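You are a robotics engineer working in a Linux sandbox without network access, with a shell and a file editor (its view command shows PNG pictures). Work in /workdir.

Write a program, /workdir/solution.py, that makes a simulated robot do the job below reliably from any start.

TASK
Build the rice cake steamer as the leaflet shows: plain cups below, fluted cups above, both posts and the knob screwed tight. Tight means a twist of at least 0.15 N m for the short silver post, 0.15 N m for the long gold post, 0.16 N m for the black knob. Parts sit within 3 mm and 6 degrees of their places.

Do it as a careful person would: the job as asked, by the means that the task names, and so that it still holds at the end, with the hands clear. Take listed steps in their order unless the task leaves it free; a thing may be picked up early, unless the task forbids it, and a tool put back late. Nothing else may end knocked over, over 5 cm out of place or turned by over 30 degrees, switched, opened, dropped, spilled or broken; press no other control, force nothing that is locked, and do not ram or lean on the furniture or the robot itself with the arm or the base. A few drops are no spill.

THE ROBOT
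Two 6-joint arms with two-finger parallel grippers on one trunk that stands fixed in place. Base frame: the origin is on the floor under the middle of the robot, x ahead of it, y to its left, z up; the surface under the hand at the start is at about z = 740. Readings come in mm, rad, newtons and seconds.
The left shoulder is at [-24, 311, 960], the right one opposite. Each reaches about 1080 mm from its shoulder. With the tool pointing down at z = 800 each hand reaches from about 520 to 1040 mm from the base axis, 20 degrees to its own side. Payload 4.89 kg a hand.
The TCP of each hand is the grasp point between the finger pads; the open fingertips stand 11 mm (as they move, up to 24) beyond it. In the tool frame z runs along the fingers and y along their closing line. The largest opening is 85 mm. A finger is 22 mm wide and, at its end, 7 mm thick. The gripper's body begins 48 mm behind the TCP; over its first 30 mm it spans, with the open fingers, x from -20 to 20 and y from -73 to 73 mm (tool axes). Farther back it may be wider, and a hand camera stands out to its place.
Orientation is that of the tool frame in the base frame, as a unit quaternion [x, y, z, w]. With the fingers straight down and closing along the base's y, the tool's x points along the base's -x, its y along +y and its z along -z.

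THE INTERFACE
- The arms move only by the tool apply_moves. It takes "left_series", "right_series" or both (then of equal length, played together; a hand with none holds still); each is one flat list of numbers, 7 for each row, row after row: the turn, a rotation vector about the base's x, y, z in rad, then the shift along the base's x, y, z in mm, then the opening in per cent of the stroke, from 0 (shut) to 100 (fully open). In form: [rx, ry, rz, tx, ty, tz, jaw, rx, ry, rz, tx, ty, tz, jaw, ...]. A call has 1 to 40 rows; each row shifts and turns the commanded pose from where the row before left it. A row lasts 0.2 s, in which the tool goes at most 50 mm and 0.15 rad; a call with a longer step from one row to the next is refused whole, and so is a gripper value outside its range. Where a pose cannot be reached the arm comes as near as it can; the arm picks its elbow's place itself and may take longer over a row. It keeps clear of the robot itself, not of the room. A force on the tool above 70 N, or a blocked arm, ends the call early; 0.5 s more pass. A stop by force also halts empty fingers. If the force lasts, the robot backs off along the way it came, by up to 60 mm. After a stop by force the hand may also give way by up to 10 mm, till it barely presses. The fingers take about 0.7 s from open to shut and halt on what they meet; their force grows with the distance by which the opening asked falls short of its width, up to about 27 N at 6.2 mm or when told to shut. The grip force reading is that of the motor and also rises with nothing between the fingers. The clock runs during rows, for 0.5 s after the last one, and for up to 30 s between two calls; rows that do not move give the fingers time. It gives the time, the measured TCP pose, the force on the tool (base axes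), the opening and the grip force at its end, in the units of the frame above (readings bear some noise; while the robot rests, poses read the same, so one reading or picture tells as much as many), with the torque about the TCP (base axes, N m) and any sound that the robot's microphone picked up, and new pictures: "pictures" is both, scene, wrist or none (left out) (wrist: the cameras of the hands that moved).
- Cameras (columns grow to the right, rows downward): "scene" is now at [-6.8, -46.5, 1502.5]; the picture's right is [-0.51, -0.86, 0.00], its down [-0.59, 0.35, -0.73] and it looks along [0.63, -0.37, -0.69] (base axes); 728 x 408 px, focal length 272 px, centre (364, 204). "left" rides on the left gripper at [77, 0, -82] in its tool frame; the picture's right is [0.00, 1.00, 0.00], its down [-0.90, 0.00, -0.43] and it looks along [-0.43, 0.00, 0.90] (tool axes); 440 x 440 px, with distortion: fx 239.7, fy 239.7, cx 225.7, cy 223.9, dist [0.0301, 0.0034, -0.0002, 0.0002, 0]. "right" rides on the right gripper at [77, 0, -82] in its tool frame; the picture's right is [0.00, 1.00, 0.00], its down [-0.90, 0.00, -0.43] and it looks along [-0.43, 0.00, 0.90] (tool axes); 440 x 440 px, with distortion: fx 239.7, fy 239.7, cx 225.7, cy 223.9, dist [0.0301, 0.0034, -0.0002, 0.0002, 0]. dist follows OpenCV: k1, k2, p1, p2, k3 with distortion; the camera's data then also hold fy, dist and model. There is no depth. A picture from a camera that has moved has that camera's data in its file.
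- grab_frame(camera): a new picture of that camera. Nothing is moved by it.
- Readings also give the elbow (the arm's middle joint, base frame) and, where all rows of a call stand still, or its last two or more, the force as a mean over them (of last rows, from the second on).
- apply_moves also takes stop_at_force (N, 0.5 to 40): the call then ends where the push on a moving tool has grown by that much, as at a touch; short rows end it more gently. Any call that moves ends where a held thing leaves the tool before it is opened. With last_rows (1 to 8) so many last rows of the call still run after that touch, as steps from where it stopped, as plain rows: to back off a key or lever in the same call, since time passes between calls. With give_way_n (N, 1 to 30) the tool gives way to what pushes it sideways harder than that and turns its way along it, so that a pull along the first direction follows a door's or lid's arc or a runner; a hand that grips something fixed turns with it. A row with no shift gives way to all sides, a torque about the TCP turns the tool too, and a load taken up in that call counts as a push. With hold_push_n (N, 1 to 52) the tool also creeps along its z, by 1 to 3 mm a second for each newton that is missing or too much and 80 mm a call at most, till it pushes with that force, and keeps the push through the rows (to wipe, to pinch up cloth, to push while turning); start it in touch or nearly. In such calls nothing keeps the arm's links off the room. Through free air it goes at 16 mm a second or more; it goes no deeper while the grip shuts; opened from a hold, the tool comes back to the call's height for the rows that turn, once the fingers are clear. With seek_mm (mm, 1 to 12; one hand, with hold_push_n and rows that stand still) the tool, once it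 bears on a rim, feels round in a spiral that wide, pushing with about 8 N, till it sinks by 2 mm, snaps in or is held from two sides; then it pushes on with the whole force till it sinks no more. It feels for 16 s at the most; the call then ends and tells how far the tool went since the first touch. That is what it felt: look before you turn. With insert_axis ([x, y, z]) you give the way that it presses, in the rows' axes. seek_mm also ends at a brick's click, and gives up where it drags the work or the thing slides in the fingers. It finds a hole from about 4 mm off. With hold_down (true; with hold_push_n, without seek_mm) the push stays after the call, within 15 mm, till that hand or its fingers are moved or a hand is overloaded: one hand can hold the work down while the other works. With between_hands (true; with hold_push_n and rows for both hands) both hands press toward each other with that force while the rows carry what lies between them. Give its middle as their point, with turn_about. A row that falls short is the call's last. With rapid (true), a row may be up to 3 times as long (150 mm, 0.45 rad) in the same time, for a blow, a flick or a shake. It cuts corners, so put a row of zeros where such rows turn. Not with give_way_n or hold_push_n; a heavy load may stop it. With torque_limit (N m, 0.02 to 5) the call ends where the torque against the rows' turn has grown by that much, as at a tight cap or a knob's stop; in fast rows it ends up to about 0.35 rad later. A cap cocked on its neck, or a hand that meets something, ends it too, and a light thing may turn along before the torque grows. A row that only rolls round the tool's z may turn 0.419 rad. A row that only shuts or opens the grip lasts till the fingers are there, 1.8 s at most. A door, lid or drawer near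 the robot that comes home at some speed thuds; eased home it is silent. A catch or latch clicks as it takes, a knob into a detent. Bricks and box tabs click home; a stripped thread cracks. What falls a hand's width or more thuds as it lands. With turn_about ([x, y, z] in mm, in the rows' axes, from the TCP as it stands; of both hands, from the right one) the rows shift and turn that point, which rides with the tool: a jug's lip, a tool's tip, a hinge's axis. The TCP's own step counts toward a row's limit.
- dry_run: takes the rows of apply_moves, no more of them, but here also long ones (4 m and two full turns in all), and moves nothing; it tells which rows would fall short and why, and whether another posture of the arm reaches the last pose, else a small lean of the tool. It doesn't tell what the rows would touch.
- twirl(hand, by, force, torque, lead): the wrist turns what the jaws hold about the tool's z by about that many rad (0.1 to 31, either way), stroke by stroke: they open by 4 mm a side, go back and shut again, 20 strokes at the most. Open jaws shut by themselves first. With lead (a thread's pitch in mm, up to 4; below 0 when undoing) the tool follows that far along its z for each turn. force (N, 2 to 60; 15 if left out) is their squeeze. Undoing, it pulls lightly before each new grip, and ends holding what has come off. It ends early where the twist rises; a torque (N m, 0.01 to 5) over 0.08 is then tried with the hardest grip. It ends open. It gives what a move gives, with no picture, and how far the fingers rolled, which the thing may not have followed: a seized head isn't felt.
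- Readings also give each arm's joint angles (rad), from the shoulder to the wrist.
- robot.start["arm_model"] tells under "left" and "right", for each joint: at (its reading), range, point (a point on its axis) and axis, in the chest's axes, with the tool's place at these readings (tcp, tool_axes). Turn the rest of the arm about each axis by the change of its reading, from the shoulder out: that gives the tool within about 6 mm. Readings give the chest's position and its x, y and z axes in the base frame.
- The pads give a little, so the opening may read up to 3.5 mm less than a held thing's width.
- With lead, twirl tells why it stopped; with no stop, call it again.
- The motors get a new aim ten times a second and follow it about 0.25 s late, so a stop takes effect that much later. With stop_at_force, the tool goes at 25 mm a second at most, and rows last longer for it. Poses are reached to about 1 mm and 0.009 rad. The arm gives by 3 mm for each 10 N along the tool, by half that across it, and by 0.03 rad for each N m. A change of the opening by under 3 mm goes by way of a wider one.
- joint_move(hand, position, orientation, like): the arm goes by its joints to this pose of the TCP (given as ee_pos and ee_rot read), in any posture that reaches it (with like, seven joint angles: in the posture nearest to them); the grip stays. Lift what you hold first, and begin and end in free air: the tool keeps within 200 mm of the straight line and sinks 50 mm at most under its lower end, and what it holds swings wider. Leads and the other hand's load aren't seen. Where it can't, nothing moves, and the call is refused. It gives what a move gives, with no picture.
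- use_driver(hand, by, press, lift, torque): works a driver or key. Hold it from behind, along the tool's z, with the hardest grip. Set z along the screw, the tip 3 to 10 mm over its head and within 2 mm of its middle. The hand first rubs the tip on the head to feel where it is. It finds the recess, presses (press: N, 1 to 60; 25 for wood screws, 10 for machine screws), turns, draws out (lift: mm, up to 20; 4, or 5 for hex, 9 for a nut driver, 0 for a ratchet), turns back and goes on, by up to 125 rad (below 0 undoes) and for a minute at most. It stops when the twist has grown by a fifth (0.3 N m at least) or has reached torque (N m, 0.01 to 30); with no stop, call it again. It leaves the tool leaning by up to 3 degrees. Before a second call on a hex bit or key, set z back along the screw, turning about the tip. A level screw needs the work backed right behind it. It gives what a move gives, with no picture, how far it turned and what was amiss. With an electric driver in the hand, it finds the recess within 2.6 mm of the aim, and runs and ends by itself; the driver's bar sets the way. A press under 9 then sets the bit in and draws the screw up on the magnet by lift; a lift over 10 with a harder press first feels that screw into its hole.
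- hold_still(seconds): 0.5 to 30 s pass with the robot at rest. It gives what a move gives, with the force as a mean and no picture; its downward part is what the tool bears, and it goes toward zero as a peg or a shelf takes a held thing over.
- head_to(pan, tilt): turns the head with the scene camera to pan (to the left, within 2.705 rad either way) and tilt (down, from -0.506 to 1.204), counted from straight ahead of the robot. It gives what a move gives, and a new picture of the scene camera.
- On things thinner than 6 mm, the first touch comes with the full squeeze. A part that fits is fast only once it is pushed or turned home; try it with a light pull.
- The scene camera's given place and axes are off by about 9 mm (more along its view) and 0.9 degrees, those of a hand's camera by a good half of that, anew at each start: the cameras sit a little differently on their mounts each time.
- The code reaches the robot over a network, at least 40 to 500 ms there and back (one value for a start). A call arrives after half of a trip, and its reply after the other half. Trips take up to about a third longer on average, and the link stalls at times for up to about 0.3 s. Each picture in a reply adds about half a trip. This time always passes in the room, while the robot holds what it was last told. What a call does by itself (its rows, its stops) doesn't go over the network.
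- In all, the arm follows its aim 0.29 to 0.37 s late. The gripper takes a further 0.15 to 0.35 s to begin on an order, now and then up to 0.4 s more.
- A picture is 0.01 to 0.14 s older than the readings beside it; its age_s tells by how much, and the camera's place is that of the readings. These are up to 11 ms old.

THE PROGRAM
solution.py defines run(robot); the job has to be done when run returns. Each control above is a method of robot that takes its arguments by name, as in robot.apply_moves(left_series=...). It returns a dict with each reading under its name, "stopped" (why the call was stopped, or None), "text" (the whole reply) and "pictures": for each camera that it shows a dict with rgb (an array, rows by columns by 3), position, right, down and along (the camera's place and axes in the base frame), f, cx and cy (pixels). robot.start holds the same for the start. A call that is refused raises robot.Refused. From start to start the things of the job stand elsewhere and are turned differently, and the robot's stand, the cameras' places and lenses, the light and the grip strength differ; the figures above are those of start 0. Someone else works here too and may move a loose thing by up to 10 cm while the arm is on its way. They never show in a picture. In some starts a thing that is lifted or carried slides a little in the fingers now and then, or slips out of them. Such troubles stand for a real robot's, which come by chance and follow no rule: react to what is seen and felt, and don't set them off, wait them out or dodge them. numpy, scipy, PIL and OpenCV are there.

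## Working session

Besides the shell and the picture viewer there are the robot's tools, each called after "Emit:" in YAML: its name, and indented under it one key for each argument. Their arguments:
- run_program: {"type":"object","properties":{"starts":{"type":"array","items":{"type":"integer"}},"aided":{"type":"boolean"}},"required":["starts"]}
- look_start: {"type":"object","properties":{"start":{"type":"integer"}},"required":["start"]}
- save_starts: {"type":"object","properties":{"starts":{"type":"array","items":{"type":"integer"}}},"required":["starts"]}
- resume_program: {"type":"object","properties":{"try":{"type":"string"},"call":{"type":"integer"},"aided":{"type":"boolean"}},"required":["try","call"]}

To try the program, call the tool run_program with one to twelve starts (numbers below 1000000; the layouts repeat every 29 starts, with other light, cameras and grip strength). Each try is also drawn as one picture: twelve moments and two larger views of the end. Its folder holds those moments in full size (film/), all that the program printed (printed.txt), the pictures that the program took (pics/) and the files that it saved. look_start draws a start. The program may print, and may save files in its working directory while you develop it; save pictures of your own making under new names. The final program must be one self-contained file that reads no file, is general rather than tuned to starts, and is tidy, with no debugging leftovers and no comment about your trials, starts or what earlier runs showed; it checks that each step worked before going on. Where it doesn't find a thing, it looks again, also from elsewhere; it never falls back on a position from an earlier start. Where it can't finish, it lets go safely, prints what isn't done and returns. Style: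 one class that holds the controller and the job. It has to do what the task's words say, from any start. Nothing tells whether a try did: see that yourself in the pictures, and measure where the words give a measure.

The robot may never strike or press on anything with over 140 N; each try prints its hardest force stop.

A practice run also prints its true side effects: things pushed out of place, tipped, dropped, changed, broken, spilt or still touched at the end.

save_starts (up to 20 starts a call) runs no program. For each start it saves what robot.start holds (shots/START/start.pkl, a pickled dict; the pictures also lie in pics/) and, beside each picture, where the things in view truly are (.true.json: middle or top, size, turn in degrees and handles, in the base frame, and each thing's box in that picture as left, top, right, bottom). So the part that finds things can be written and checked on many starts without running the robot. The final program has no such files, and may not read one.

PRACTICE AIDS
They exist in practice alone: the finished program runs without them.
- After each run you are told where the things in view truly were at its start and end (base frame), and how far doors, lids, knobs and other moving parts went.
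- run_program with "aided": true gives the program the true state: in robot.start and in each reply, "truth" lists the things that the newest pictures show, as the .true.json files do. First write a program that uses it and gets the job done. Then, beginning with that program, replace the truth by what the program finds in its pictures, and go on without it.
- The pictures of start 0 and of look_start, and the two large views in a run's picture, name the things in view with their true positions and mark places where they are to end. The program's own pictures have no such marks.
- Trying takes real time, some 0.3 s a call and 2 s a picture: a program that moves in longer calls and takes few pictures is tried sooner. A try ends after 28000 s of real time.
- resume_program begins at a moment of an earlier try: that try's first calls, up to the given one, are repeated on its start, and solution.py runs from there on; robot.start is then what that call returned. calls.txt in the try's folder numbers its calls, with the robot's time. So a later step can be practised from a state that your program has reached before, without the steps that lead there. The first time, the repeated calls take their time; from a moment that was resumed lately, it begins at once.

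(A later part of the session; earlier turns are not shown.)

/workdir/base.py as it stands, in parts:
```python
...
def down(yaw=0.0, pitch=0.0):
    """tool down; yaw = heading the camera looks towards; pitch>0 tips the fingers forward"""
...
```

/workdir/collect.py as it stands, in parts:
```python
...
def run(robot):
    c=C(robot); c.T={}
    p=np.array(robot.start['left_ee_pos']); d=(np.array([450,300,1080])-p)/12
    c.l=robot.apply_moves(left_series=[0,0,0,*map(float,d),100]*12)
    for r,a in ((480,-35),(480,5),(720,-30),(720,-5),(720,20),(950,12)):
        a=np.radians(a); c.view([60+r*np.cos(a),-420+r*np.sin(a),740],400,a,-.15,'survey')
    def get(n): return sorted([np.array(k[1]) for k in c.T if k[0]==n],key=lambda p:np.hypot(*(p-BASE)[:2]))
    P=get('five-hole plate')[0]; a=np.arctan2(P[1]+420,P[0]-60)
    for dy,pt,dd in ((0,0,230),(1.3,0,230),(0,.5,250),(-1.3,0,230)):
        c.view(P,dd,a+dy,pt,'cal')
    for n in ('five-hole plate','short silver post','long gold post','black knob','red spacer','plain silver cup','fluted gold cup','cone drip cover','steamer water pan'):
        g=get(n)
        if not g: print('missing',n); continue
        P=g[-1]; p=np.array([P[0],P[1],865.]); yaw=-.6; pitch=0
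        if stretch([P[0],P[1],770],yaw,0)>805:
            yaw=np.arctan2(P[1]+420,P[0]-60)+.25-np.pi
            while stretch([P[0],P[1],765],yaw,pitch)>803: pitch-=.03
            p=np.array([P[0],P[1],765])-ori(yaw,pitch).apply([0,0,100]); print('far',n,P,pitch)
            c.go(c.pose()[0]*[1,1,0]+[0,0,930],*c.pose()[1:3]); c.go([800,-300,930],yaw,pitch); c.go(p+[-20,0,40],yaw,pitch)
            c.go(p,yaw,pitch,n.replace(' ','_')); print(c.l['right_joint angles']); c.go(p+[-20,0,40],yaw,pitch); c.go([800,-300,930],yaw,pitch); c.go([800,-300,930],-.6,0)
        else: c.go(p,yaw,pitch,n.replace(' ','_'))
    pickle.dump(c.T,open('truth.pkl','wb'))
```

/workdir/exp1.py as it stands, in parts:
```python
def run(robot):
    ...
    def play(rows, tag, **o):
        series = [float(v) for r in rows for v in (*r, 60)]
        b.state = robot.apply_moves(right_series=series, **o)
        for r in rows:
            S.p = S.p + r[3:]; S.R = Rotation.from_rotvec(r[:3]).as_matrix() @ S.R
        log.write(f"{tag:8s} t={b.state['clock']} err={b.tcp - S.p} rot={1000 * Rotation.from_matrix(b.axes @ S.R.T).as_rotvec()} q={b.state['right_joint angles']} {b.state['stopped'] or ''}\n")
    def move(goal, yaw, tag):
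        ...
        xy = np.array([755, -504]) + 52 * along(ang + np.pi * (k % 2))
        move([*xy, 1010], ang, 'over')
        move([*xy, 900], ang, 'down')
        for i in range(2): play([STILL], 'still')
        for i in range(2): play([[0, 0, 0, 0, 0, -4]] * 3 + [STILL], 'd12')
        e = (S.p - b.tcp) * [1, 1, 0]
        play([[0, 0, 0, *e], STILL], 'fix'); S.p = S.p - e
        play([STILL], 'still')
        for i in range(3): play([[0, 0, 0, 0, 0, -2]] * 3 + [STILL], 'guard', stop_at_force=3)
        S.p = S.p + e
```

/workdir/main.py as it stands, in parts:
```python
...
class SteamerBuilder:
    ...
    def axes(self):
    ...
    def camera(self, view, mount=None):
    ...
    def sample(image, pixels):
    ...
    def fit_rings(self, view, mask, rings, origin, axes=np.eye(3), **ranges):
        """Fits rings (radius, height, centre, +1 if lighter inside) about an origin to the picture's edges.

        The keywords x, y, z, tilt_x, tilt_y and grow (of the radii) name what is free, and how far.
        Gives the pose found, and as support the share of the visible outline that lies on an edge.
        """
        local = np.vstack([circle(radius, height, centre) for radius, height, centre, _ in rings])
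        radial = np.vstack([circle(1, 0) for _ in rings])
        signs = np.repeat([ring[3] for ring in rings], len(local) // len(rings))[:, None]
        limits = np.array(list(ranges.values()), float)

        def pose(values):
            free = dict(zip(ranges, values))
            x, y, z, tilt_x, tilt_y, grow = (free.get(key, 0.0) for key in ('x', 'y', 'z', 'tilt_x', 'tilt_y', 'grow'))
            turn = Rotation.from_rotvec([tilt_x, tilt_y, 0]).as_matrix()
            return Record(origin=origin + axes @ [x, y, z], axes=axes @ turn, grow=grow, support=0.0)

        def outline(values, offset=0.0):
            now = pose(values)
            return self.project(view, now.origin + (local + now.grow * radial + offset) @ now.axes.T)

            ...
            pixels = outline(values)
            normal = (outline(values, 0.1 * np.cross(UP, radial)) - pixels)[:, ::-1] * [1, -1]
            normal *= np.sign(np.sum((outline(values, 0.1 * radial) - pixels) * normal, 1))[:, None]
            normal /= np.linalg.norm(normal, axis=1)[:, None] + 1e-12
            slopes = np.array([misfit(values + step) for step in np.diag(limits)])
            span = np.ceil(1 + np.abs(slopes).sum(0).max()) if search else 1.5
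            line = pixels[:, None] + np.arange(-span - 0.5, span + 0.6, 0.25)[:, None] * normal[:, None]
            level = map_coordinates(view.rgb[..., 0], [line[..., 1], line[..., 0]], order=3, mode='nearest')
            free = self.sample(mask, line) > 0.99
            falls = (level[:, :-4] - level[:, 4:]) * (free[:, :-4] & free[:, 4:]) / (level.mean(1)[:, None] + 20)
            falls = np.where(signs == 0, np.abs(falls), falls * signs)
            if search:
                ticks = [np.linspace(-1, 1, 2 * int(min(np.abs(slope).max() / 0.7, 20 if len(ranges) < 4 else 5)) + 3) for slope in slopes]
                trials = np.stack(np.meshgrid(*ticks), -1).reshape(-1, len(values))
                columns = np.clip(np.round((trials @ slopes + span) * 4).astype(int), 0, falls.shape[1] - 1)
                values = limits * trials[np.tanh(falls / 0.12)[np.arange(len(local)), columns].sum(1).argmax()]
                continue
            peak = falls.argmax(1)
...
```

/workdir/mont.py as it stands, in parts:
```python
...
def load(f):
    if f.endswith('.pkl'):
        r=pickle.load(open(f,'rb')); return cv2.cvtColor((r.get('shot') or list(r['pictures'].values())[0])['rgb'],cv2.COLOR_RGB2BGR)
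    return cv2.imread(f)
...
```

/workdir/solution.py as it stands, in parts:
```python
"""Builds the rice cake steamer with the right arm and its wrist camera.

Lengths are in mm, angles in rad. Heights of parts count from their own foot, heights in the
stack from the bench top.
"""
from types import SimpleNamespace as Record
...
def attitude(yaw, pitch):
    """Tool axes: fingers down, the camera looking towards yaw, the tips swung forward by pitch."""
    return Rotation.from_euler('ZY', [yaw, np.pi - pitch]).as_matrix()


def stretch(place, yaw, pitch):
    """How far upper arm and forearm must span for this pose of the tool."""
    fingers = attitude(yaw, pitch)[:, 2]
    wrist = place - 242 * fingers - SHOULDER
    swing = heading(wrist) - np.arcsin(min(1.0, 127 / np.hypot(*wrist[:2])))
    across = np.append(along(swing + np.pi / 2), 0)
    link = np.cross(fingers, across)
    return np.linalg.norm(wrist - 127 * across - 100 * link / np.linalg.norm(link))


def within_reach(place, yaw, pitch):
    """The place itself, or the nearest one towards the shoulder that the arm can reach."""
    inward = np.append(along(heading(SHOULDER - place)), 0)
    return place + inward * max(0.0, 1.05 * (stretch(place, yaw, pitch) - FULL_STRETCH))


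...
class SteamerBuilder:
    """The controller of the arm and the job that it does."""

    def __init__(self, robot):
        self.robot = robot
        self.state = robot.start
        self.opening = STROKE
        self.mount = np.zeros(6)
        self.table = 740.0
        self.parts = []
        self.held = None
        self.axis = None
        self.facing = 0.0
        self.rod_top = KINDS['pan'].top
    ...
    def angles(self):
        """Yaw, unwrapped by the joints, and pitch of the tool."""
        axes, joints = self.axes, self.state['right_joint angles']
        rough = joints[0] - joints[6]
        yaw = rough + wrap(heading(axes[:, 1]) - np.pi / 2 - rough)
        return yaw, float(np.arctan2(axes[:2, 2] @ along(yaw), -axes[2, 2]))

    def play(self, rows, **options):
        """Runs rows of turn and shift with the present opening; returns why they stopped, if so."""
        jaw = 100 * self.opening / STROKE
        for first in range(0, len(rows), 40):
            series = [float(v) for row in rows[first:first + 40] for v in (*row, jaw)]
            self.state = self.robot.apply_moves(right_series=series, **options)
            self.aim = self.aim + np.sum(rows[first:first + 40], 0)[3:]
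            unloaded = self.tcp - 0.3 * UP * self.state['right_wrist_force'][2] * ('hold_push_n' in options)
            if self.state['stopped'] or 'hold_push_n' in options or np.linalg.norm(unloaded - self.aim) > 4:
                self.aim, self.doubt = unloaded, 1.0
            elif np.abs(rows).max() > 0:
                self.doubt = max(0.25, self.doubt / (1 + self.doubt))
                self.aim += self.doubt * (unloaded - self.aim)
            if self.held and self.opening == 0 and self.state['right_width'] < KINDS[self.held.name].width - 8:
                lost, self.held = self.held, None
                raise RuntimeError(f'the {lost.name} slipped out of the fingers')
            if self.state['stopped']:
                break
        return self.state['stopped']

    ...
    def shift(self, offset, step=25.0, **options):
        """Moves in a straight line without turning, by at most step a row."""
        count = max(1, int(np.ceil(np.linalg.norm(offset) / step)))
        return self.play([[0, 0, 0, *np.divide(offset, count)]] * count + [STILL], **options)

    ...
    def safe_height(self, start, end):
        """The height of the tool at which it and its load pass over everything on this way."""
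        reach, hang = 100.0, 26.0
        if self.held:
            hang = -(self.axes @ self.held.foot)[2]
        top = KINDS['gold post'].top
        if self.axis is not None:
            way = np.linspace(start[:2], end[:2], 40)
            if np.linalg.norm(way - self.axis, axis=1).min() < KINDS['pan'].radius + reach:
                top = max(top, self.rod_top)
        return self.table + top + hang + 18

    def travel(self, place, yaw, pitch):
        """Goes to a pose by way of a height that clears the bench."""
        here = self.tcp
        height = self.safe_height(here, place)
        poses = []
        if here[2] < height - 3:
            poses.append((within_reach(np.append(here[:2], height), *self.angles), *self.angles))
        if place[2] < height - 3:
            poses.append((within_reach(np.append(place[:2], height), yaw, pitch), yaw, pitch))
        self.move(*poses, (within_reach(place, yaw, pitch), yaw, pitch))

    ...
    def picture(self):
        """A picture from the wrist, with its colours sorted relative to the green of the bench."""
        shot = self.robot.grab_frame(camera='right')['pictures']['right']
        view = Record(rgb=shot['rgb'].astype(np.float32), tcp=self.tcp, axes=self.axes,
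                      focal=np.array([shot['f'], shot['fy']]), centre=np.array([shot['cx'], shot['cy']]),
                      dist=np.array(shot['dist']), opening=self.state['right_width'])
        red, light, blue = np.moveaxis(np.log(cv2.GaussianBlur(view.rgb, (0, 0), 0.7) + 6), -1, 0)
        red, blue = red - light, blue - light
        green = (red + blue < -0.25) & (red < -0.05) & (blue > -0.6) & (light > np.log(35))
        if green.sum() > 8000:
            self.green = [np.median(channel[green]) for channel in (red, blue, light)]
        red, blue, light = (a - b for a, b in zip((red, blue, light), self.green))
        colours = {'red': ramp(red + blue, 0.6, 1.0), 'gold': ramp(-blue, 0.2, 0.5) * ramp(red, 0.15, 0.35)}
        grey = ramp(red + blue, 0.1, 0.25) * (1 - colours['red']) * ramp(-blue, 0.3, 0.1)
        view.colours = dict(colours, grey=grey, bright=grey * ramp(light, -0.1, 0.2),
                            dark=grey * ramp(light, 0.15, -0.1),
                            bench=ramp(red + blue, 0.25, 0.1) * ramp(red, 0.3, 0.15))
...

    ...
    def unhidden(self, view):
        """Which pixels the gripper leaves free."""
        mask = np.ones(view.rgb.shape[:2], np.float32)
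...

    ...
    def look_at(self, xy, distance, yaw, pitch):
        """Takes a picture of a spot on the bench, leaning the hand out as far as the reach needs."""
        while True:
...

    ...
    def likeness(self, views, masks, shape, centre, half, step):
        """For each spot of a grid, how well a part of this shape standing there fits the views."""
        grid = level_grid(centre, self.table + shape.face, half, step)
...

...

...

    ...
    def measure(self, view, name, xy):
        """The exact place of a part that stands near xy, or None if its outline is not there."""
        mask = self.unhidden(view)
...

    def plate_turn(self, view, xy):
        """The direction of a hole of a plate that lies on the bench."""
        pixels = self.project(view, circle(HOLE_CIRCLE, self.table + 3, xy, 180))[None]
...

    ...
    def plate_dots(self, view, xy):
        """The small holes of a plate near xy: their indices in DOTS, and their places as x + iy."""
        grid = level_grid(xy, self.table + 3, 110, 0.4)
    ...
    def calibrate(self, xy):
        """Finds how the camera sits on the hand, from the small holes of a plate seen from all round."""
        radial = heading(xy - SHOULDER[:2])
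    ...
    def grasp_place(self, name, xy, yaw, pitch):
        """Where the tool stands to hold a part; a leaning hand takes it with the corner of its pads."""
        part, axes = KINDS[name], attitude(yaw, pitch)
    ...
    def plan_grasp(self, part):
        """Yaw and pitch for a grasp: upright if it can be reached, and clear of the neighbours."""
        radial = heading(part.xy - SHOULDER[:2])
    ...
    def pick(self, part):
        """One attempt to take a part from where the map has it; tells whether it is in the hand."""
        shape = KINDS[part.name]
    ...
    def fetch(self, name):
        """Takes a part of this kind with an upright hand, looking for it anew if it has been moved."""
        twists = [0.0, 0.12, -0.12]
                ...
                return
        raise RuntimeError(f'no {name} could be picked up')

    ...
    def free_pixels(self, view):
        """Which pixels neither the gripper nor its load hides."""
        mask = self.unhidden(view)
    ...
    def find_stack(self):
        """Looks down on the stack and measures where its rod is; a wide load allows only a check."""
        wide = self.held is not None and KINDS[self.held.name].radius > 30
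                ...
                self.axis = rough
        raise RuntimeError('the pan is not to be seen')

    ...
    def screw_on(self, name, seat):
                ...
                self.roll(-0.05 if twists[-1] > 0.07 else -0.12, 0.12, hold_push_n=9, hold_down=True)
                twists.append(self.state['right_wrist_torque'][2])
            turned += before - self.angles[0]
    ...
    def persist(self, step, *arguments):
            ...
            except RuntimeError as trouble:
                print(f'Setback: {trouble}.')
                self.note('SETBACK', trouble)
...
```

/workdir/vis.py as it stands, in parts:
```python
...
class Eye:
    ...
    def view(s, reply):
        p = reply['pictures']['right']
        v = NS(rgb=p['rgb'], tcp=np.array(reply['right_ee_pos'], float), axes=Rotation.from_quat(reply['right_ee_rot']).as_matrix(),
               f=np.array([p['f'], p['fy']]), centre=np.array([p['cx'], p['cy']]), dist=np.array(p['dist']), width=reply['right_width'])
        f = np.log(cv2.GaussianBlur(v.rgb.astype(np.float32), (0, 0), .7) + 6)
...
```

```bash
cd /workdir && python3 thand.py 16 cup runs/016_start9 runs/016_start4 | cut -c1-110; for k in post plate cover spacer; do python3 thand.py 16 $k runs/016_start9 runs/016_start4 runs/016_start3 runs/015_start0 2>&1| cut -c1-130; done
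```

```text
016_start9/v0144 plain cup sup 0.71 d [-0.6   0.   -0.06] tilt [-0.52 -0.39] true 0 err [-0.33  0.29 -0.52] 0.
016_start9/v0161 plain cup sup 0.64 d [0.37 0.   2.05] tilt [ 0.27 -2.44] true 0 err [0.74 0.29 0.5 ] 0.3s
016_start9/v0183 plain cup sup 0.72 d [-0.47 -0.   -0.11] tilt [-1.01 -0.58] true 1 err [-0.74 -0.28 -0.07] 0.
016_start9/v0200 plain cup sup 0.65 d [0.32 0.   0.97] tilt [ 1.99 -2.5 ] true 1 err [0.82 0.45 0.43] 0.3s
016_start9/v0226 plain cup sup 0.62 d [-0.67  0.    0.11] tilt [ 0.82 -1.33] true 0 err [-0.01  0.01  0.06] 0.
016_start9/v0243 plain cup sup 0.67 d [0.15 0.   1.17] tilt [ 2.42 -2.41] true 0 err [0.82 0.04 1.23] 0.3s
016_start9/v0355 fluted cup sup 0.59 d [-1.16  0.    1.48] tilt [7.63 0.16] true 7 err [-1.5  -0.08 -1.88] 0.3
016_start9/v0373 fluted cup sup 0.64 d [-0.99  0.   -0.93] tilt [-0.32  1.93] true 1 err [-1.51  0.13 -1.49] 0
016_start9/v0390 fluted cup sup 0.61 d [-2.03  0.   -2.24] tilt [1.94 0.63] true 0 err [-1.88  0.45 -2.19] 0.3
016_start9/v0407 fluted cup sup 0.59 d [-2.08 -0.   -1.64] tilt [0.36 0.14] true 1 err [-1.79 -0.23 -1.69] 0.3
016_start9/v0428 fluted cup sup 0.63 d [-1.65  0.   -1.13] tilt [0.27 0.7 ] true 0 err [-1.81 -0.53 -1.68] 0.3
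016_start4/v0136 plain cup sup 0.84 d [-1.02  0.    0.08] tilt [-0.76 -0.32] true 0 err [-1.02 -0.67 -0.35] 0.
016_start4/v0153 plain cup sup 0.84 d [-0.71 -0.    0.25] tilt [-0.75 -0.07] true 0 err [-0.93 -0.64 -0.88] 0.
016_start4/v0170 plain cup sup 0.82 d [-0.63 -0.    0.04] tilt [-0.4   0.16] true 0 err [-0.71  0.05 -0.89] 0.
016_start4/v0187 plain cup sup 0.80 d [-1.06  0.    0.17] tilt [-0.79 -0.52] true 0 err [-0.68  0.2  -0.26] 0.
016_start4/v0204 plain cup sup 0.87 d [-1.2  0.   0.1] tilt [-0.76 -0.05] true 1 err [-0.45 -0.31 -0.32] 0.3s
016_start9/v0089 silver post sup 0.74 d [0.29 0.   0.09] tilt [-0.13 -0.44] true 0 err [ 1.   -0.23  0.33] 0.4s
016_start9/v0304 gold post sup 0.73 d [0.52 0.   0.44] tilt [-0.06 -0.1 ] true 0 err [ 0.65 -0.5   0.59] 0.3s
016_start4/v0082 silver post sup 0.62 d [ 0.31 -0.    0.91] tilt [-0.31 -1.05] true 0 err [ 0.46 -0.54  0.57] 0.3s
016_start3/v0071 silver post sup 0.57 d [-0.99 -0.   -0.47] tilt [-0.51 -2.31] true 0 err [-1.49 -0.05 -1.11] 0.3s
015_start0/v0071 silver post sup 0.66 d [-1.74 -0.   -1.05] tilt [ 0.71 -3.33] true 20 err [-1.66 -0.39 -0.5 ] 0.3s
015_start0/v0230 gold post sup 0.69 d [-0.75  0.   -0.4 ] tilt [ 0.82 -1.26] true 20 err [-0.99 -0.17 -0.04] 0.3s
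016_start9/v0068 plate sup 0.94 d [ 0.33 -0.   -0.  ] tilt [-0.18  0.12] true 13 err [0.21 0.05 0.12] 0.4s
016_start9/v0285 plate sup 0.88 d [-0.02 -0.    0.13] tilt [ 0.19 -0.3 ] true 12 err [ 0.78 -0.28  0.81] 0.3s
016_start4/v0063 plate sup 0.96 d [-0.11  0.    0.21] tilt [-0.21 -0.77] true 12 err [-0.04 -0.38 -0.49] 0.3s
016_start3/v0052 plate sup 0.83 d [0.15 0.   0.73] tilt [ 0.29 -0.19] true 13 err [ 0.08 -0.44 -0.28] 0.3s
015_start0/v0052 plate sup 0.90 d [-0.11 -0.    0.08] tilt [-0.48  0.26] true 20 err [-0.3   0.05  0.27] 0.3s
015_start0/v0212 plate sup 0.93 d [-0.27 -0.    0.54] tilt [-0.46  0.98] true 20 err [-0.17  0.59  0.65] 0.3s
016_start9/v0447 cover sup 0.94 d [0.12 0.   0.14] tilt [ 0.26 -0.14] true 12 err [-0.3  -0.05 -0.43] 0.4s
015_start0/v0371 cover sup 0.90 d [-0.31  0.    0.36] tilt [-0.1   0.68] true 21 err [-0.47  0.51  0.41] 0.3s
016_start9/v0045 spacer sup 0.85 d [-1.28  0.   -1.56] tilt [-0.12 -0.28] true 0 err [-1.33  0.08 -1.62] 0.3s
016_start4/v0033 spacer sup 0.79 d [-1.25  0.   -1.27] tilt [-0.63 -0.57] true 0 err [-0.96 -0.   -1.3 ] 0.2s
016_start3/v0033 spacer sup 0.85 d [-1.59 -0.   -0.97] tilt [-1.46 -0.41] true 1 err [-1.08 -0.54 -2.4 ] 0.2s
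015_start0/v0033 spacer sup 0.82 d [ 0.21 -0.   -0.2 ] tilt [-0.78 -0.48] true 20 err [-0.9  -0.43  0.56] 0.2s
```

```bash
cd /workdir && python3 - <<'E'
s=open('main.py').read()
s=s.replace("""            free = self.sample(mask, line) > 0.99
""","""            free = (self.sample(mask, line) > 0.99) & facing[:, None]
""")
s=s.replace("""        limits = np.array(list(ranges.values()), float)
""","""        limits = np.array(list(ranges.values()), float)
        sight = self.camera(view)[0] - origin
        facing = (signs[:, 0] != 0) | (local[:, 2] >= 0) | (radial @ axes.T @ sight > 0.2 * np.linalg.norm(sight))
""")
open('main.py','w').write(s)
E
for r in 15 15.5 16; do python3 thand.py $r cup runs/016_start9 runs/016_start4 runs/016_start3 | sed -E 's/.*(plain|fluted) cup sup (....).*tilt \[(.*)\] true (.).*/\1 \2 \3 t\4/' | tr -s ' ' | tr '\n' '|'; echo; done;  for k in post spacer; do python3 thand.py 16 $k runs/016_start9 runs/016_start4 runs/016_start3 runs/015_start0 2>&1| cut -c1-130; done
```

```text
plain 0.88 -0.25 -2.5 t0|plain 0.84 -0.34 -2.65 t0|plain 0.89 -0.6 -2.43 t1|plain 0.93 0.28 -2.51 t1|plain 0.87 -0.15 -2.64 t0|plain 0.84 -0.17 -2.64 t0|fluted 0.75 6.6 -1.82 t7|fluted 0.70 0.01 0.04 t1|fluted 0.76 0.19 -1.23 t0|fluted 0.68 0.03 -1.43 t1|fluted 0.72 -0.23 -1.31 t0|plain 0.93 -1.56 -2.22 t0|plain 0.91 -1.4 -1.88 t0|plain 0.93 -0.96 -1.65 t0|plain 0.91 -1.35 -2.24 t0|plain 0.92 -1.33 -1.93 t1|plain 0.84 -0.68 -2.62 t1|plain 0.89 0.14 -2.48 t1|plain 0.87 -0.27 -2.16 t0|plain 0.87 -1.06 -2.28 t0|
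plain 0.88 -0.26 -1.6 t0|plain 0.85 -0.17 -1.6 t0|plain 0.92 -0.62 -1.52 t1|plain 0.91 0.25 -1.43 t1|plain 0.88 -0.21 -1.68 t0|plain 0.88 0.06 -1.69 t0|fluted 0.74 6.84 -1.18 t7|fluted 0.68 -0.24 -0.29 t1|fluted 0.76 -0.02 -0.71 t0|fluted 0.74 0.48 -0.72 t1|fluted 0.68 -0.01 -0.26 t0|plain 0.92 -1.12 -1.36 t0|plain 0.92 -1.1 -1. t0|plain 0.95 -0.76 -0.78 t0|plain 0.93 -1.11 -1.46 t0|plain 0.91 -1.04 -1.07 t1|plain 0.87 -0.88 -1.72 t1|plain 0.91 -0.06 -1.58 t1|plain 0.91 -0.3 -1.44 t0|plain 0.88 -0.97 -1.43 t0|
plain 0.88 -0.17 -0.65 t0|plain 0.83 -0.05 -0.57 t0|plain 0.90 -0.63 -0.56 t1|plain 0.89 0.37 -0.58 t1|plain 0.86 -0.15 -0.82 t0|plain 0.84 0.05 -0.73 t0|fluted 0.75 6.91 -0.46 t7|fluted 0.68 -0.61 0.78 t1|fluted 0.68 -0.08 -0.19 t0|fluted 0.76 0.73 0.81 t1|fluted 0.77 0.26 0.45 t0|plain 0.91 -0.91 -0.44 t0|plain 0.91 -0.54 -0.17 t0|plain 0.90 -0.41 0.08 t0|plain 0.91 -0.7 -0.6 t0|plain 0.89 -0.48 -0.26 t1|plain 0.92 -1.07 -0.88 t1|plain 0.92 -0.22 -0.71 t1|plain 0.84 -0.68 -0.41 t0|plain 0.83 -0.24 -0.85 t0|
016_start9/v0089 silver post sup 0.94 d [0.34 0.   0.13] tilt [-0.46 -0.48] true 0 err [ 1.05 -0.24  0.37] 0.3s
016_start9/v0304 gold post sup 0.93 d [0.41 0.   0.31] tilt [-0.22 -0.17] true 0 err [ 0.55 -0.53  0.45] 0.3s
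016_start4/v0082 silver post sup 0.90 d [ 0.3  -0.    0.89] tilt [-0.45 -1.08] true 0 err [ 0.45 -0.54  0.55] 0.2s
016_start3/v0071 silver post sup 0.70 d [-1.11 -0.   -0.6 ] tilt [-0.6  -2.38] true 0 err [-1.6  -0.05 -1.23] 0.3s
015_start0/v0071 silver post sup 0.83 d [-1.29  0.   -0.62] tilt [ 0.07 -2.87] true 20 err [-1.23 -0.41 -0.07] 0.3s
015_start0/v0230 gold post sup 0.85 d [-0.8   0.   -0.46] tilt [ 0.34 -1.34] true 20 err [-1.02 -0.24 -0.09] 0.3s
016_start9/v0045 spacer sup 0.95 d [-1.25 -0.   -1.56] tilt [-0.38 -0.23] true 0 err [-1.32  0.03 -1.62] 0.4s
016_start4/v0033 spacer sup 0.93 d [-1.13 -0.   -1.13] tilt [-0.48 -0.44] true 0 err [-0.87  0.03 -1.17] 0.3s
016_start3/v0033 spacer sup 0.98 d [-1.68 -0.   -1.06] tilt [-1.14 -0.69] true 1 err [-1.11 -0.47 -2.5 ] 0.3s
015_start0/v0033 spacer sup 0.97 d [-0.02 -0.   -0.5 ] tilt [-0.01 -0.29] true 20 err [-1.16 -0.27  0.26] 0.3s
```

```bash
cd /workdir && cp main.py main_v1.py && cat > main.py <<'E'
"""Builds the rice cake steamer with the right arm and its wrist camera.

Lengths are in mm, angles in rad. Heights of parts count from their own foot, heights in the
stack from the bench top.
"""
from types import SimpleNamespace as Record

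import cv2
import numpy as np
from scipy.ndimage import map_coordinates, maximum_filter
from scipy.optimize import least_squares
from scipy.spatial.transform import Rotation

# The robot.
SHOULDER = np.array([60.0, -420.0, 960.0])
LEFT_REST = np.array([450.0, 300.0, 1080.0])
LENS_PLACE = np.array([77.0, 0.0, -81.5])
LENS_AXES = Rotation.from_matrix([[0, -0.903, -0.4297], [1, 0, 0], [0, -0.4297, 0.903]]).as_matrix()
STROKE = 85.0
FULL_STRETCH = 800.0
ROLL_RANGE = 2.85
UP = np.array([0.0, 0.0, 1.0])
STILL = np.zeros(6)

# The part of the bench that is searched, and the spots (reach, bearing in degrees) looked at for it.
FIELD_CENTRE, FIELD_HALF = SHOULDER[:2] + [620, -40], 500
SURVEY = ((420, -40), (450, 0), (700, -35), (720, -8), (700, 20), (930, 10))


def kind(colour, radius, face, top, foot=0.0, grasp=0.0, width=0.0, mouth=0.0, thread=0.0, facets=0):
    """A sort of part: the radius and height of its widest face, its full height, the radius of its
    foot, the tool's height and opening when it is held, the height at which its bore begins, the
    length of its thread (one turn a mm) and the number of flats round it."""
    return Record(colour=colour, radius=radius, face=face, top=top, foot=foot, grasp=grasp, width=width,
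                  mouth=mouth, thread=thread, facets=facets, wide=radius > 30)


KINDS = {
    'pan': kind('grey', 88, 28.6, 61),
    'cover': kind('grey', 81.2, 2.8, 38, grasp=49, width=24.5, mouth=23),
    'plate': kind('grey', 78.2, 3, 16, grasp=28.7, width=23),
    'plain cup': kind('grey', 22.5, 25, 25, foot=16, grasp=38, width=44),
    'fluted cup': kind('gold', 22.1, 25, 25, foot=16, grasp=38, width=43),
    'knob': kind('dark', 15, 18, 24, foot=15, grasp=29, width=31, thread=6, facets=8),
    'gold post': kind('gold', 11, 44, 72, foot=10, grasp=40, width=21.5, thread=4, facets=12),
    'silver post': kind('bright', 11, 34, 63, foot=10, grasp=32, width=21.5, thread=4, facets=12),
    'spacer': kind('red', 10, 24, 24, foot=10, grasp=30, width=19),
}
LOOSE = [name for name in KINDS if name != 'pan']
BORE, STUD = 3.5, 3.0
PITCH = 2 * np.pi / 5
HOLE_CIRCLE, HOLE_RADIUS = 52.0, 19.1
DOTS = np.array([r * np.exp(1j * PITCH * (k + 0.5)) for r in (24, 60, 69) for k in range(5)])
CUP_SINK = 12.5
PLATE_DRAG = 0.045   # a post that is tightened takes the plate under it along by this angle
TWIST = 0.23         # N m: what is asked, and a margin for the noise of the reading

# The leaflet: each part with the height at which its foot ends up.
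STEPS = (('spacer', 8), ('plate', 32), ('silver post', 48), ('plain cup', 22.5), ('plate', 82),
         ('gold post', 98), ('fluted cup', 72.5), ('cover', 120), ('knob', 158))


def ramp(value, low, high):
    return np.clip((value - low) / (high - low), 0, 1)


def wrap(angle, period=2 * np.pi):
    return (angle + period / 2) % period - period / 2


def heading(vector):
    return float(np.arctan2(vector[1], vector[0]))


def along(angle):
    return np.array([np.cos(angle), np.sin(angle)])


def gap(a, b):
    return float(np.linalg.norm(np.subtract(a[:2], b[:2])))


def attitude(yaw, pitch):
    """Tool axes: fingers down, the camera looking towards yaw, the tips swung forward by pitch."""
    return Rotation.from_euler('ZY', [yaw, np.pi - pitch]).as_matrix()


def stretch(place, yaw, pitch):
    """How far upper arm and forearm must span for this pose of the tool."""
    fingers = attitude(yaw, pitch)[:, 2]
    wrist = place - 242 * fingers - SHOULDER
    swing = heading(wrist) - np.arcsin(min(1.0, 127 / np.hypot(*wrist[:2])))
    across = np.append(along(swing + np.pi / 2), 0)
    link = np.cross(fingers, across)
    return np.linalg.norm(wrist - 127 * across - 100 * link / np.linalg.norm(link))


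def within_reach(place, yaw, pitch):
    """The place itself, or the nearest one towards the shoulder that the arm can reach."""
    inward = np.append(along(heading(SHOULDER - place)), 0)
    for _ in range(2):
        place = place + inward * max(0.0, stretch(place, yaw, pitch) - FULL_STRETCH - 4)
    return place


def tip_length(opening):
    return float(np.interp(opening, [30, 45, 85], [24, 22, 11]))


def annulus(inner, outer, step):
    n = int(outer / step) + 1
    r = np.hypot(*np.mgrid[-n:n + 1, -n:n + 1]) * step
    weights = ramp(r, outer + step / 2, outer - step / 2)
    return weights * ramp(r, inner - step / 2, inner + step / 2) if inner > 0 else weights


def local_mean(image, seen, weights, least=0.55):
    """The weighted mean of an image round each cell, over those cells that were seen."""
    weights = (weights / weights.sum()).astype(np.float32)
    total, cover = (cv2.filter2D(layer, -1, weights, borderType=cv2.BORDER_CONSTANT) for layer in (image, seen))
    return total / np.maximum(cover, least)


def circle(radius, height, count=72):
    return np.c_[radius * along(np.arange(count) * 2 * np.pi / count).T, np.full(count, height)]


def level_grid(centre, height, half, step):
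    ticks = np.arange(-half, half + step / 2, step)
    x, y = np.meshgrid(centre[0] + ticks, centre[1] + ticks)
    return np.stack([x, y, np.full_like(x, height)], -1)


def lying_pose(shape):
    """For a part on its side: the slope of its axis, and how far along the axis and how high
    above the bench it is gripped."""
    if shape.radius < 20:
        return 0.0, max(14.0, shape.face / 2), shape.radius
    slope = np.arctan2(shape.radius - shape.foot, shape.face)
    return slope, shape.face, shape.radius * np.cos(slope)


def lying_outline(shape, direction, step):
    """The outline from above of a part on its side, as a picture centred on where it is gripped."""
    slope, middle, _ = lying_pose(shape)
    axes = Rotation.from_euler('ZY', [direction, np.pi / 2 - slope]).as_matrix()
    pieces = [(circle(shape.foot, 0), circle(shape.radius, shape.face)),
              (circle(STUD, shape.face), circle(STUD, shape.top))]
    n = int((max(shape.top - middle, 30) + 10) / step)
    outline = np.zeros((2 * n + 1, 2 * n + 1), np.uint8)
    for piece in pieces:
        corners = ((np.vstack(piece) - middle * UP) @ axes.T)[:, :2] / step + n
        cv2.fillConvexPoly(outline, cv2.convexHull(np.round(16 * corners).astype(np.int32)), 1, shift=4)
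    return outline


class SteamerBuilder:
    """The controller of the arm and the job that it does.

    A step that goes wrong but can be tried again raises RuntimeError; a part that is not to be
    had raises LookupError.
    """

    def __init__(self, robot):
        self.robot = robot
        self.state = robot.start
        self.opening = STROKE
        self.aim = self.tcp               # where the tool is commanded to be
        self.doubt = np.ones(3)           # the variance of that, in units of the arm's own scatter
        self.mount = np.zeros(6)          # how the camera is off its drawing: shift and turn
        self.green = [-0.4, -0.2, 4.3]    # the bench's colour as this camera shows it
        self.table = 740.0
        self.bench = None                 # the bench top's outline, a grid of spots and the room at each
        self.parts = []                   # the loose parts that stand on the bench
        self.misses = []                  # the parts that were tried for in vain
        self.held = None
        self.picky = True                 # whether a part that sits oddly in the fingers is taken anew
        self.axis = None                  # where the pan's rod stands
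        self.facing = 0.0
        self.rod_top = KINDS['pan'].top
        self.disc = kind('grey', KINDS['pan'].radius, KINDS['pan'].face, 0)
        self.grow = 0.0                   # how much larger the stack's top disc looks than it is
        self.tiers = []                   # the heights of the plates on the rod
        self.holes = 0.0                  # the direction of the top plate's first hole
        self.filled = set()
        self.redone = set()

    # ------------------------------------------------------------------ motion

    @property
    def tcp(self):
        return np.array(self.state['right_ee_pos'], float)

    @property
    def axes(self):
        return Rotation.from_quat(self.state['right_ee_rot']).as_matrix()

    @property
    def angles(self):
        """Yaw, unwrapped by the joints, and pitch of the tool."""
        axes, joints = self.axes, self.state['right_joint angles']
        rough = joints[0] - joints[6]
        yaw = rough + wrap(heading(axes[:, 1]) - np.pi / 2 - rough)
        return yaw, float(np.arctan2(axes[:2, 2] @ along(yaw), -axes[2, 2]))

    def follow(self, rows, options):
        """Keeps track of the commanded place, which stops and pushes change by unknown amounts."""
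        way, stopped = np.sum(rows, 0)[3:], self.state['stopped']
        self.aim = self.aim + way
        error = self.tcp - self.aim
        if 'hold_push_n' in options:
            error[2] -= 0.3 * self.state['right_wrist_force'][2]
        if stopped and 'stop_at_force' in options and 'line' in stopped:
            unit = way / np.linalg.norm(way)
            self.aim, self.doubt = self.aim + unit * (unit @ error), np.maximum(self.doubt, np.abs(unit))
        elif not stopped and 'hold_push_n' in options and 'seek_mm' not in options:
            self.aim[2], self.doubt[2] = self.aim[2] + error[2], 1.0
        elif stopped or 'seek_mm' in options or np.linalg.norm(error) > 7:
            self.aim, self.doubt = self.aim + error, np.ones(3)
        elif way.any():
            self.doubt = self.doubt / (1 + self.doubt)
            self.aim = self.aim + self.doubt * error

    def play(self, rows, **options):
        """Runs rows of turn and shift with the present opening; returns why they stopped, if so."""
        jaw = 100 * self.opening / STROKE
        for first in range(0, len(rows), 40):
            batch = rows[first:first + 40]
            self.state = self.robot.apply_moves(right_series=[float(v) for row in batch for v in (*row, jaw)], **options)
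            self.follow(batch, options)
            if self.held and self.opening == 0 and self.state['right_width'] < self.held.width - 8:
                lost, self.held = self.held, None
                raise RuntimeError(f'the {lost.name} slipped out of the fingers')
            if self.state['stopped']:
                break
        return self.state['stopped']

    @staticmethod
    def leg(start, end):
        """Poses (x, y, z, yaw, pitch) from one to the other, eased in and out and kept within reach."""
        count = max(2, int(np.ceil(max(np.linalg.norm((end - start)[:3]) / 30, np.linalg.norm((end - start)[3:]) / 0.085))))
        while True:
            poses = start + np.outer(1 - np.cos(np.linspace(0, np.pi, count + 1)), end - start) / 2
            for pose in poses[1:]:
                pose[:3] = within_reach(pose[:3], *pose[3:])
            if np.linalg.norm(np.diff(poses[:, :3], axis=0), axis=1).max() < 49 or count > 150:
                return list(poses[1:])
            count += 2

    def move(self, *goals):
        """Goes through poses given as (place, yaw, pitch)."""
        poses = [np.append(self.aim, self.angles)]
        for place, yaw, pitch in goals:
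            poses += self.leg(poses[-1], np.append(within_reach(place, yaw, pitch), [yaw, pitch]))
        frames = Rotation.from_matrix([self.axes] + [attitude(*pose[3:]) for pose in poses[1:]])
        rows = np.c_[(frames[1:] * frames[:-1].inv()).as_rotvec(), np.diff(poses, axis=0)[:, :3]]
        if self.play([*rows, STILL]):
            raise RuntimeError(f'a move was stopped ({self.state["stopped"]})')
        if np.linalg.norm(self.tcp - poses[-1][:3]) > 10:
            raise RuntimeError('a move fell short')

    def shift(self, offset, step=25.0, **options):
        """Moves in a straight line without turning, by at most step a row."""
        count = max(1, int(np.ceil(np.linalg.norm(offset) / step)))
        return self.play([[0, 0, 0, *np.divide(offset, count)]] * count + [STILL], **options)

    def roll(self, angle, step, rise=0.0, **options):
        """Turns about the vertical, by at most step a row."""
        count = max(1, int(np.ceil(abs(angle) / step)))
        return self.play([[0, 0, angle / count, 0, 0, rise / count]] * count, **options)

    def grip(self, opening):
        self.opening = opening
        self.play([STILL])
        return self.state['right_width']

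    def safe_height(self, start, end):
        """The height of the tool at which it and its load pass over everything on this way."""
        hang = max(26.0, np.linalg.norm(self.held.foot)) if self.held else 26.0
        top = KINDS['gold post'].top
        if self.axis is not None:
            way = np.linspace(start[:2], end[:2], 40)
            if np.linalg.norm(way - self.axis, axis=1).min() < KINDS['pan'].radius + 100:
                top = max(top, self.rod_top)
        return self.table + top + hang + 18

    def travel(self, place, yaw, pitch):
        """Goes to a pose by way of a height that clears the bench."""
        height = self.safe_height(self.aim, place)
        goals = []
        if self.aim[2] < height - 3:
            goals.append((np.append(self.aim[:2], height), *self.angles))
        if place[2] < height - 3:
            goals.append((np.append(place[:2], height), yaw, pitch))
        self.move(*goals, (place, yaw, pitch))

    # ------------------------------------------------------------------ the camera

    def picture(self):
        """A picture from the wrist, with its colours sorted relative to the green of the bench."""
        shot = self.robot.grab_frame(camera='right')['pictures']['right']
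        view = Record(rgb=shot['rgb'].astype(np.float32), tcp=self.tcp, axes=self.axes,
                      focal=np.array([shot['f'], shot['fy']]), centre=np.array([shot['cx'], shot['cy']]),
                      dist=np.array(shot['dist']), opening=self.state['right_width'])
        red, light, blue = np.moveaxis(np.log(cv2.GaussianBlur(view.rgb, (0, 0), 0.7) + 6), -1, 0)
        red, blue = red - light, blue - light
        green = (red + blue < -0.25) & (red < -0.05) & (blue > -0.6) & (light > np.log(35))
        if green.sum() > 8000:
            self.green = [np.median(channel[green]) for channel in (red, blue, light)]
        red, blue, light = (a - b for a, b in zip((red, blue, light), self.green))
        colours = {'red': ramp(red + blue, 0.6, 1.0), 'gold': ramp(-blue, 0.2, 0.5) * ramp(red, 0.15, 0.35)}
        grey = ramp(red + blue, 0.1, 0.25) * (1 - colours['red']) * ramp(-blue, 0.3, 0.1)
        view.colours = dict(colours, grey=grey, bright=grey * ramp(light, -0.1, 0.2),
                            dark=grey * ramp(light, 0.15, -0.1),
                            bench=ramp(red + blue, 0.25, 0.1) * ramp(red, 0.3, 0.15))
        return view

    def camera(self, view, mount=None):
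        mount = self.mount if mount is None else mount
        return (view.tcp + view.axes @ (LENS_PLACE + mount[:3]),
                view.axes @ LENS_AXES @ Rotation.from_rotvec(mount[3:]).as_matrix())

    def project(self, view, points, mount=None):
        place, axes = self.camera(view, mount)
        seen = (points - place) @ axes
        x, y = np.moveaxis(np.clip(seen[..., :2] / np.maximum(seen[..., 2:], 1), -2, 2), -1, 0)
        k1, k2, p1, p2, k3 = view.dist
        r = x * x + y * y
        scale = 1 + r * (k1 + r * (k2 + r * k3))
        return np.stack([x * scale + 2 * p1 * x * y + p2 * (r + 2 * x * x),
                         y * scale + 2 * p2 * x * y + p1 * (r + 2 * y * y)], -1) * view.focal + view.centre

    def blank(self, mask, view, points):
        cv2.fillConvexPoly(mask, cv2.convexHull(np.round(self.project(view, points)).astype(np.int32)), 0)

    def unhidden(self, view):
        """Which pixels the gripper leaves free."""
        mask = np.ones(view.rgb.shape[:2], np.float32)
        half, tip = view.opening / 2, tip_length(view.opening)
        pad = [(12, half - 0.5, tip + 1), (12, half + 10, tip + 1), (12, half - 0.5, tip - 40), (15, half + 20, tip - 36)]
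        link = [(14, half, tip - 40), (20, half + 30, tip - 38), (22, 5, -70), (22, 76, -70)]
        body = [(40, 0, -60), (40, 45, -60), (40, 0, -70)]
        for piece in (pad, link, body):
            for side in (-1, 1):
                corners = np.array([(front * x, side * y, z) for x, y, z in piece for front in (-1, 1)])
                self.blank(mask, view, view.tcp + corners @ view.axes.T)
        return mask

    def beside_load(self, view):
        """Which pixels neither the gripper nor its load hides."""
        mask = self.unhidden(view)
        if self.held:
            shape = KINDS[self.held.name]
            outline = np.vstack([circle(shape.radius + 3, -z) for z in (0, shape.face)]) + self.held.foot
            self.blank(mask, view, view.tcp + outline @ view.axes.T)
        return mask

    def beside_stack(self, view):
        """Which pixels neither the gripper nor the steamer hides."""
        mask = self.unhidden(view)
        if self.axis is not None:
            rings = [circle(KINDS['pan'].radius + 1, KINDS['pan'].face), circle(8, self.rod_top + 3),
                     circle(self.disc.radius + 1, self.disc.face + 14)]
            self.blank(mask, view, np.vstack(rings) + np.append(self.axis, self.table))
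        return mask

    @staticmethod
    def sample(image, pixels):
        return cv2.remap(image, pixels.astype(np.float32), None, cv2.INTER_LINEAR)

    def look_at(self, xy, distance, yaw, pitch):
        """Takes a picture of a spot on the bench, leaning the hand out as far as the reach needs."""
        sight = LENS_PLACE + distance * np.array([-0.146, 0, 0.989])
        while True:
            place = np.append(xy, self.table) - attitude(yaw, pitch) @ sight
            if stretch(place, yaw, pitch) < FULL_STRETCH - 10 or pitch > 0.9:
                break
            pitch += 0.05
        self.travel(place, yaw, pitch)
        return self.picture()

    # ------------------------------------------------------------------ recognising parts

    def on_bench(self, points):
        """How far points lie inside the bench's outline."""
        if self.bench is None:
            return np.full(points.shape[:-1], np.inf)
        return self.sample(self.bench.inside, (points[..., :2] - FIELD_CENTRE + FIELD_HALF) / 4)

    def top_view(self, views, masks, colour, height, centre, half, step):
        """Merges views on a level grid: where they show this colour, and where nothing in the way."""
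        grid = level_grid(centre, self.table + height, half, step)
        alike, clear, weight = (np.zeros(grid.shape[:2], np.float32) for _ in range(3))
        for view, mask in zip(views, masks):
            lens, pixels = self.camera(view)[0], self.project(view, grid)
            free = self.sample(mask, pixels)
            share = free * (300 / np.linalg.norm(grid - lens, axis=-1)) ** 4
            same, bench = (self.sample(view.colours[name], pixels) for name in (colour, 'bench'))
            beyond_edge = self.on_bench(lens + (grid - lens) * (1 + height / (lens[2] - self.table - height))) < 2
            alike += share * same
            clear = np.maximum(clear, free * np.maximum(np.maximum(bench, beyond_edge), 0.4 * (1 - same)))
            weight += share
        return Record(xy=grid[..., :2], alike=alike / (weight + 1e-6), clear=clear.astype(np.float32),
                      seen=(weight > 1e-4).astype(np.float32), possible=self.on_bench(grid) > 8)

    def likeness(self, views, masks, shape, centre, half, step):
        """For each spot of a grid, how well a part of this shape standing there fits the views."""
        top = self.top_view(views, masks, shape.colour, shape.face, centre, half, step)

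        def mean(image, inner, outer):
            return local_mean(image, top.seen, annulus(inner, outer, step), 0.4 if shape.wide else 0.55)

        inner = shape.radius - 8 if shape.wide else 5 * (shape is KINDS['gold post'])
        score = mean(top.alike, inner, shape.radius - 1.5) * mean(top.clear, shape.radius + 2, shape.radius + 8)
        if shape is KINDS['plate']:
            score *= ramp(mean(top.clear, 42, 62), 0.15, 0.35)
        elif shape is KINDS['cover'] or shape is KINDS['pan']:
            score *= ramp(mean(top.clear, 42, 62), 0.3, 0.1)
        return top.xy, score * top.possible

    def detect(self, views, centre, half, names, step=2.0):
        """The parts that stand in a square of the bench, best first."""
        masks = [self.beside_stack(view) for view in views]
        found = []
        for name in names:
            grid, score = self.likeness(views, masks, KINDS[name], centre, half, step)
            for i, j in np.argwhere((score == maximum_filter(score, 9)) & (score > 0.55)):
                found.append(Record(name=name, xy=grid[i, j], score=score[i, j]))
        kept = []
        for part in sorted(found, key=lambda p: -p.score - 0.3 * KINDS[p.name].wide):
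            if all(gap(part.xy, other.xy) > KINDS[part.name].radius + KINDS[other.name].radius - 6 for other in kept):
                kept.append(part)
        return kept

    def detect_lying(self, views, name, centre, half, step):
        """The best match for a part of this kind on its side: where it is gripped, which way its top points."""
        shape = KINDS[name]
        top = self.top_view(views, [self.beside_stack(view) for view in views], shape.colour,
                            lying_pose(shape)[2], centre, half, step)
        allowed = top.possible * ramp(local_mean(top.alike, top.seen, annulus(0, 7, step)), 0.2, 0.5)
        for other in self.parts:
            if other.score > 0.85 and not self.missed(other):
                allowed[np.linalg.norm(top.xy - other.xy, axis=-1) < KINDS[other.name].radius] = 0
        best = Record(score=0.0)
        for direction in np.radians(np.arange(0, 360, 6 * step)):
            outline = lying_outline(shape, direction, step)
            outside = step * cv2.distanceTransform(1 - outline, cv2.DIST_L2, 5)
            score = (allowed * local_mean(top.seen - top.clear, top.seen, outline, 0.8)
                     * local_mean(top.clear, top.seen, (outside > 1) & (outside < 6), 0.8))
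            if score.max() > best.score:
                best = Record(score=score.max(), direction=direction, xy=top.xy.reshape(-1, 2)[score.argmax()])
        return best

    def fit_rings(self, view, mask, rings, origin, axes=np.eye(3), channel=0, **ranges):
        """Fits rings about an origin to the edges in one colour channel of a picture.

        A ring is (radius, height, side), side being 1 if it is lighter inside, -1 if darker and 0 if
        either; of a ring below the origin only the near side counts. The keywords x, y, z, tilt_x,
        tilt_y and grow (of the radii) name what is free, and how far. Gives the pose found, and as
        support the share of the visible outline that lies on an edge.
        """
        local = np.vstack([circle(radius, height) for radius, height, _ in rings])
        radial = np.vstack([circle(1, 0) for _ in rings])
        sides = np.repeat([ring[2] for ring in rings], len(local) // len(rings))[:, None]
        limits = np.array(list(ranges.values()), float)
        sight = self.camera(view)[0] - origin
        visible = (local[:, 2] >= 0) | (radial @ axes.T @ sight > 0.2 * np.linalg.norm(sight))

        def pose(values):
            free = dict(zip(ranges, values))
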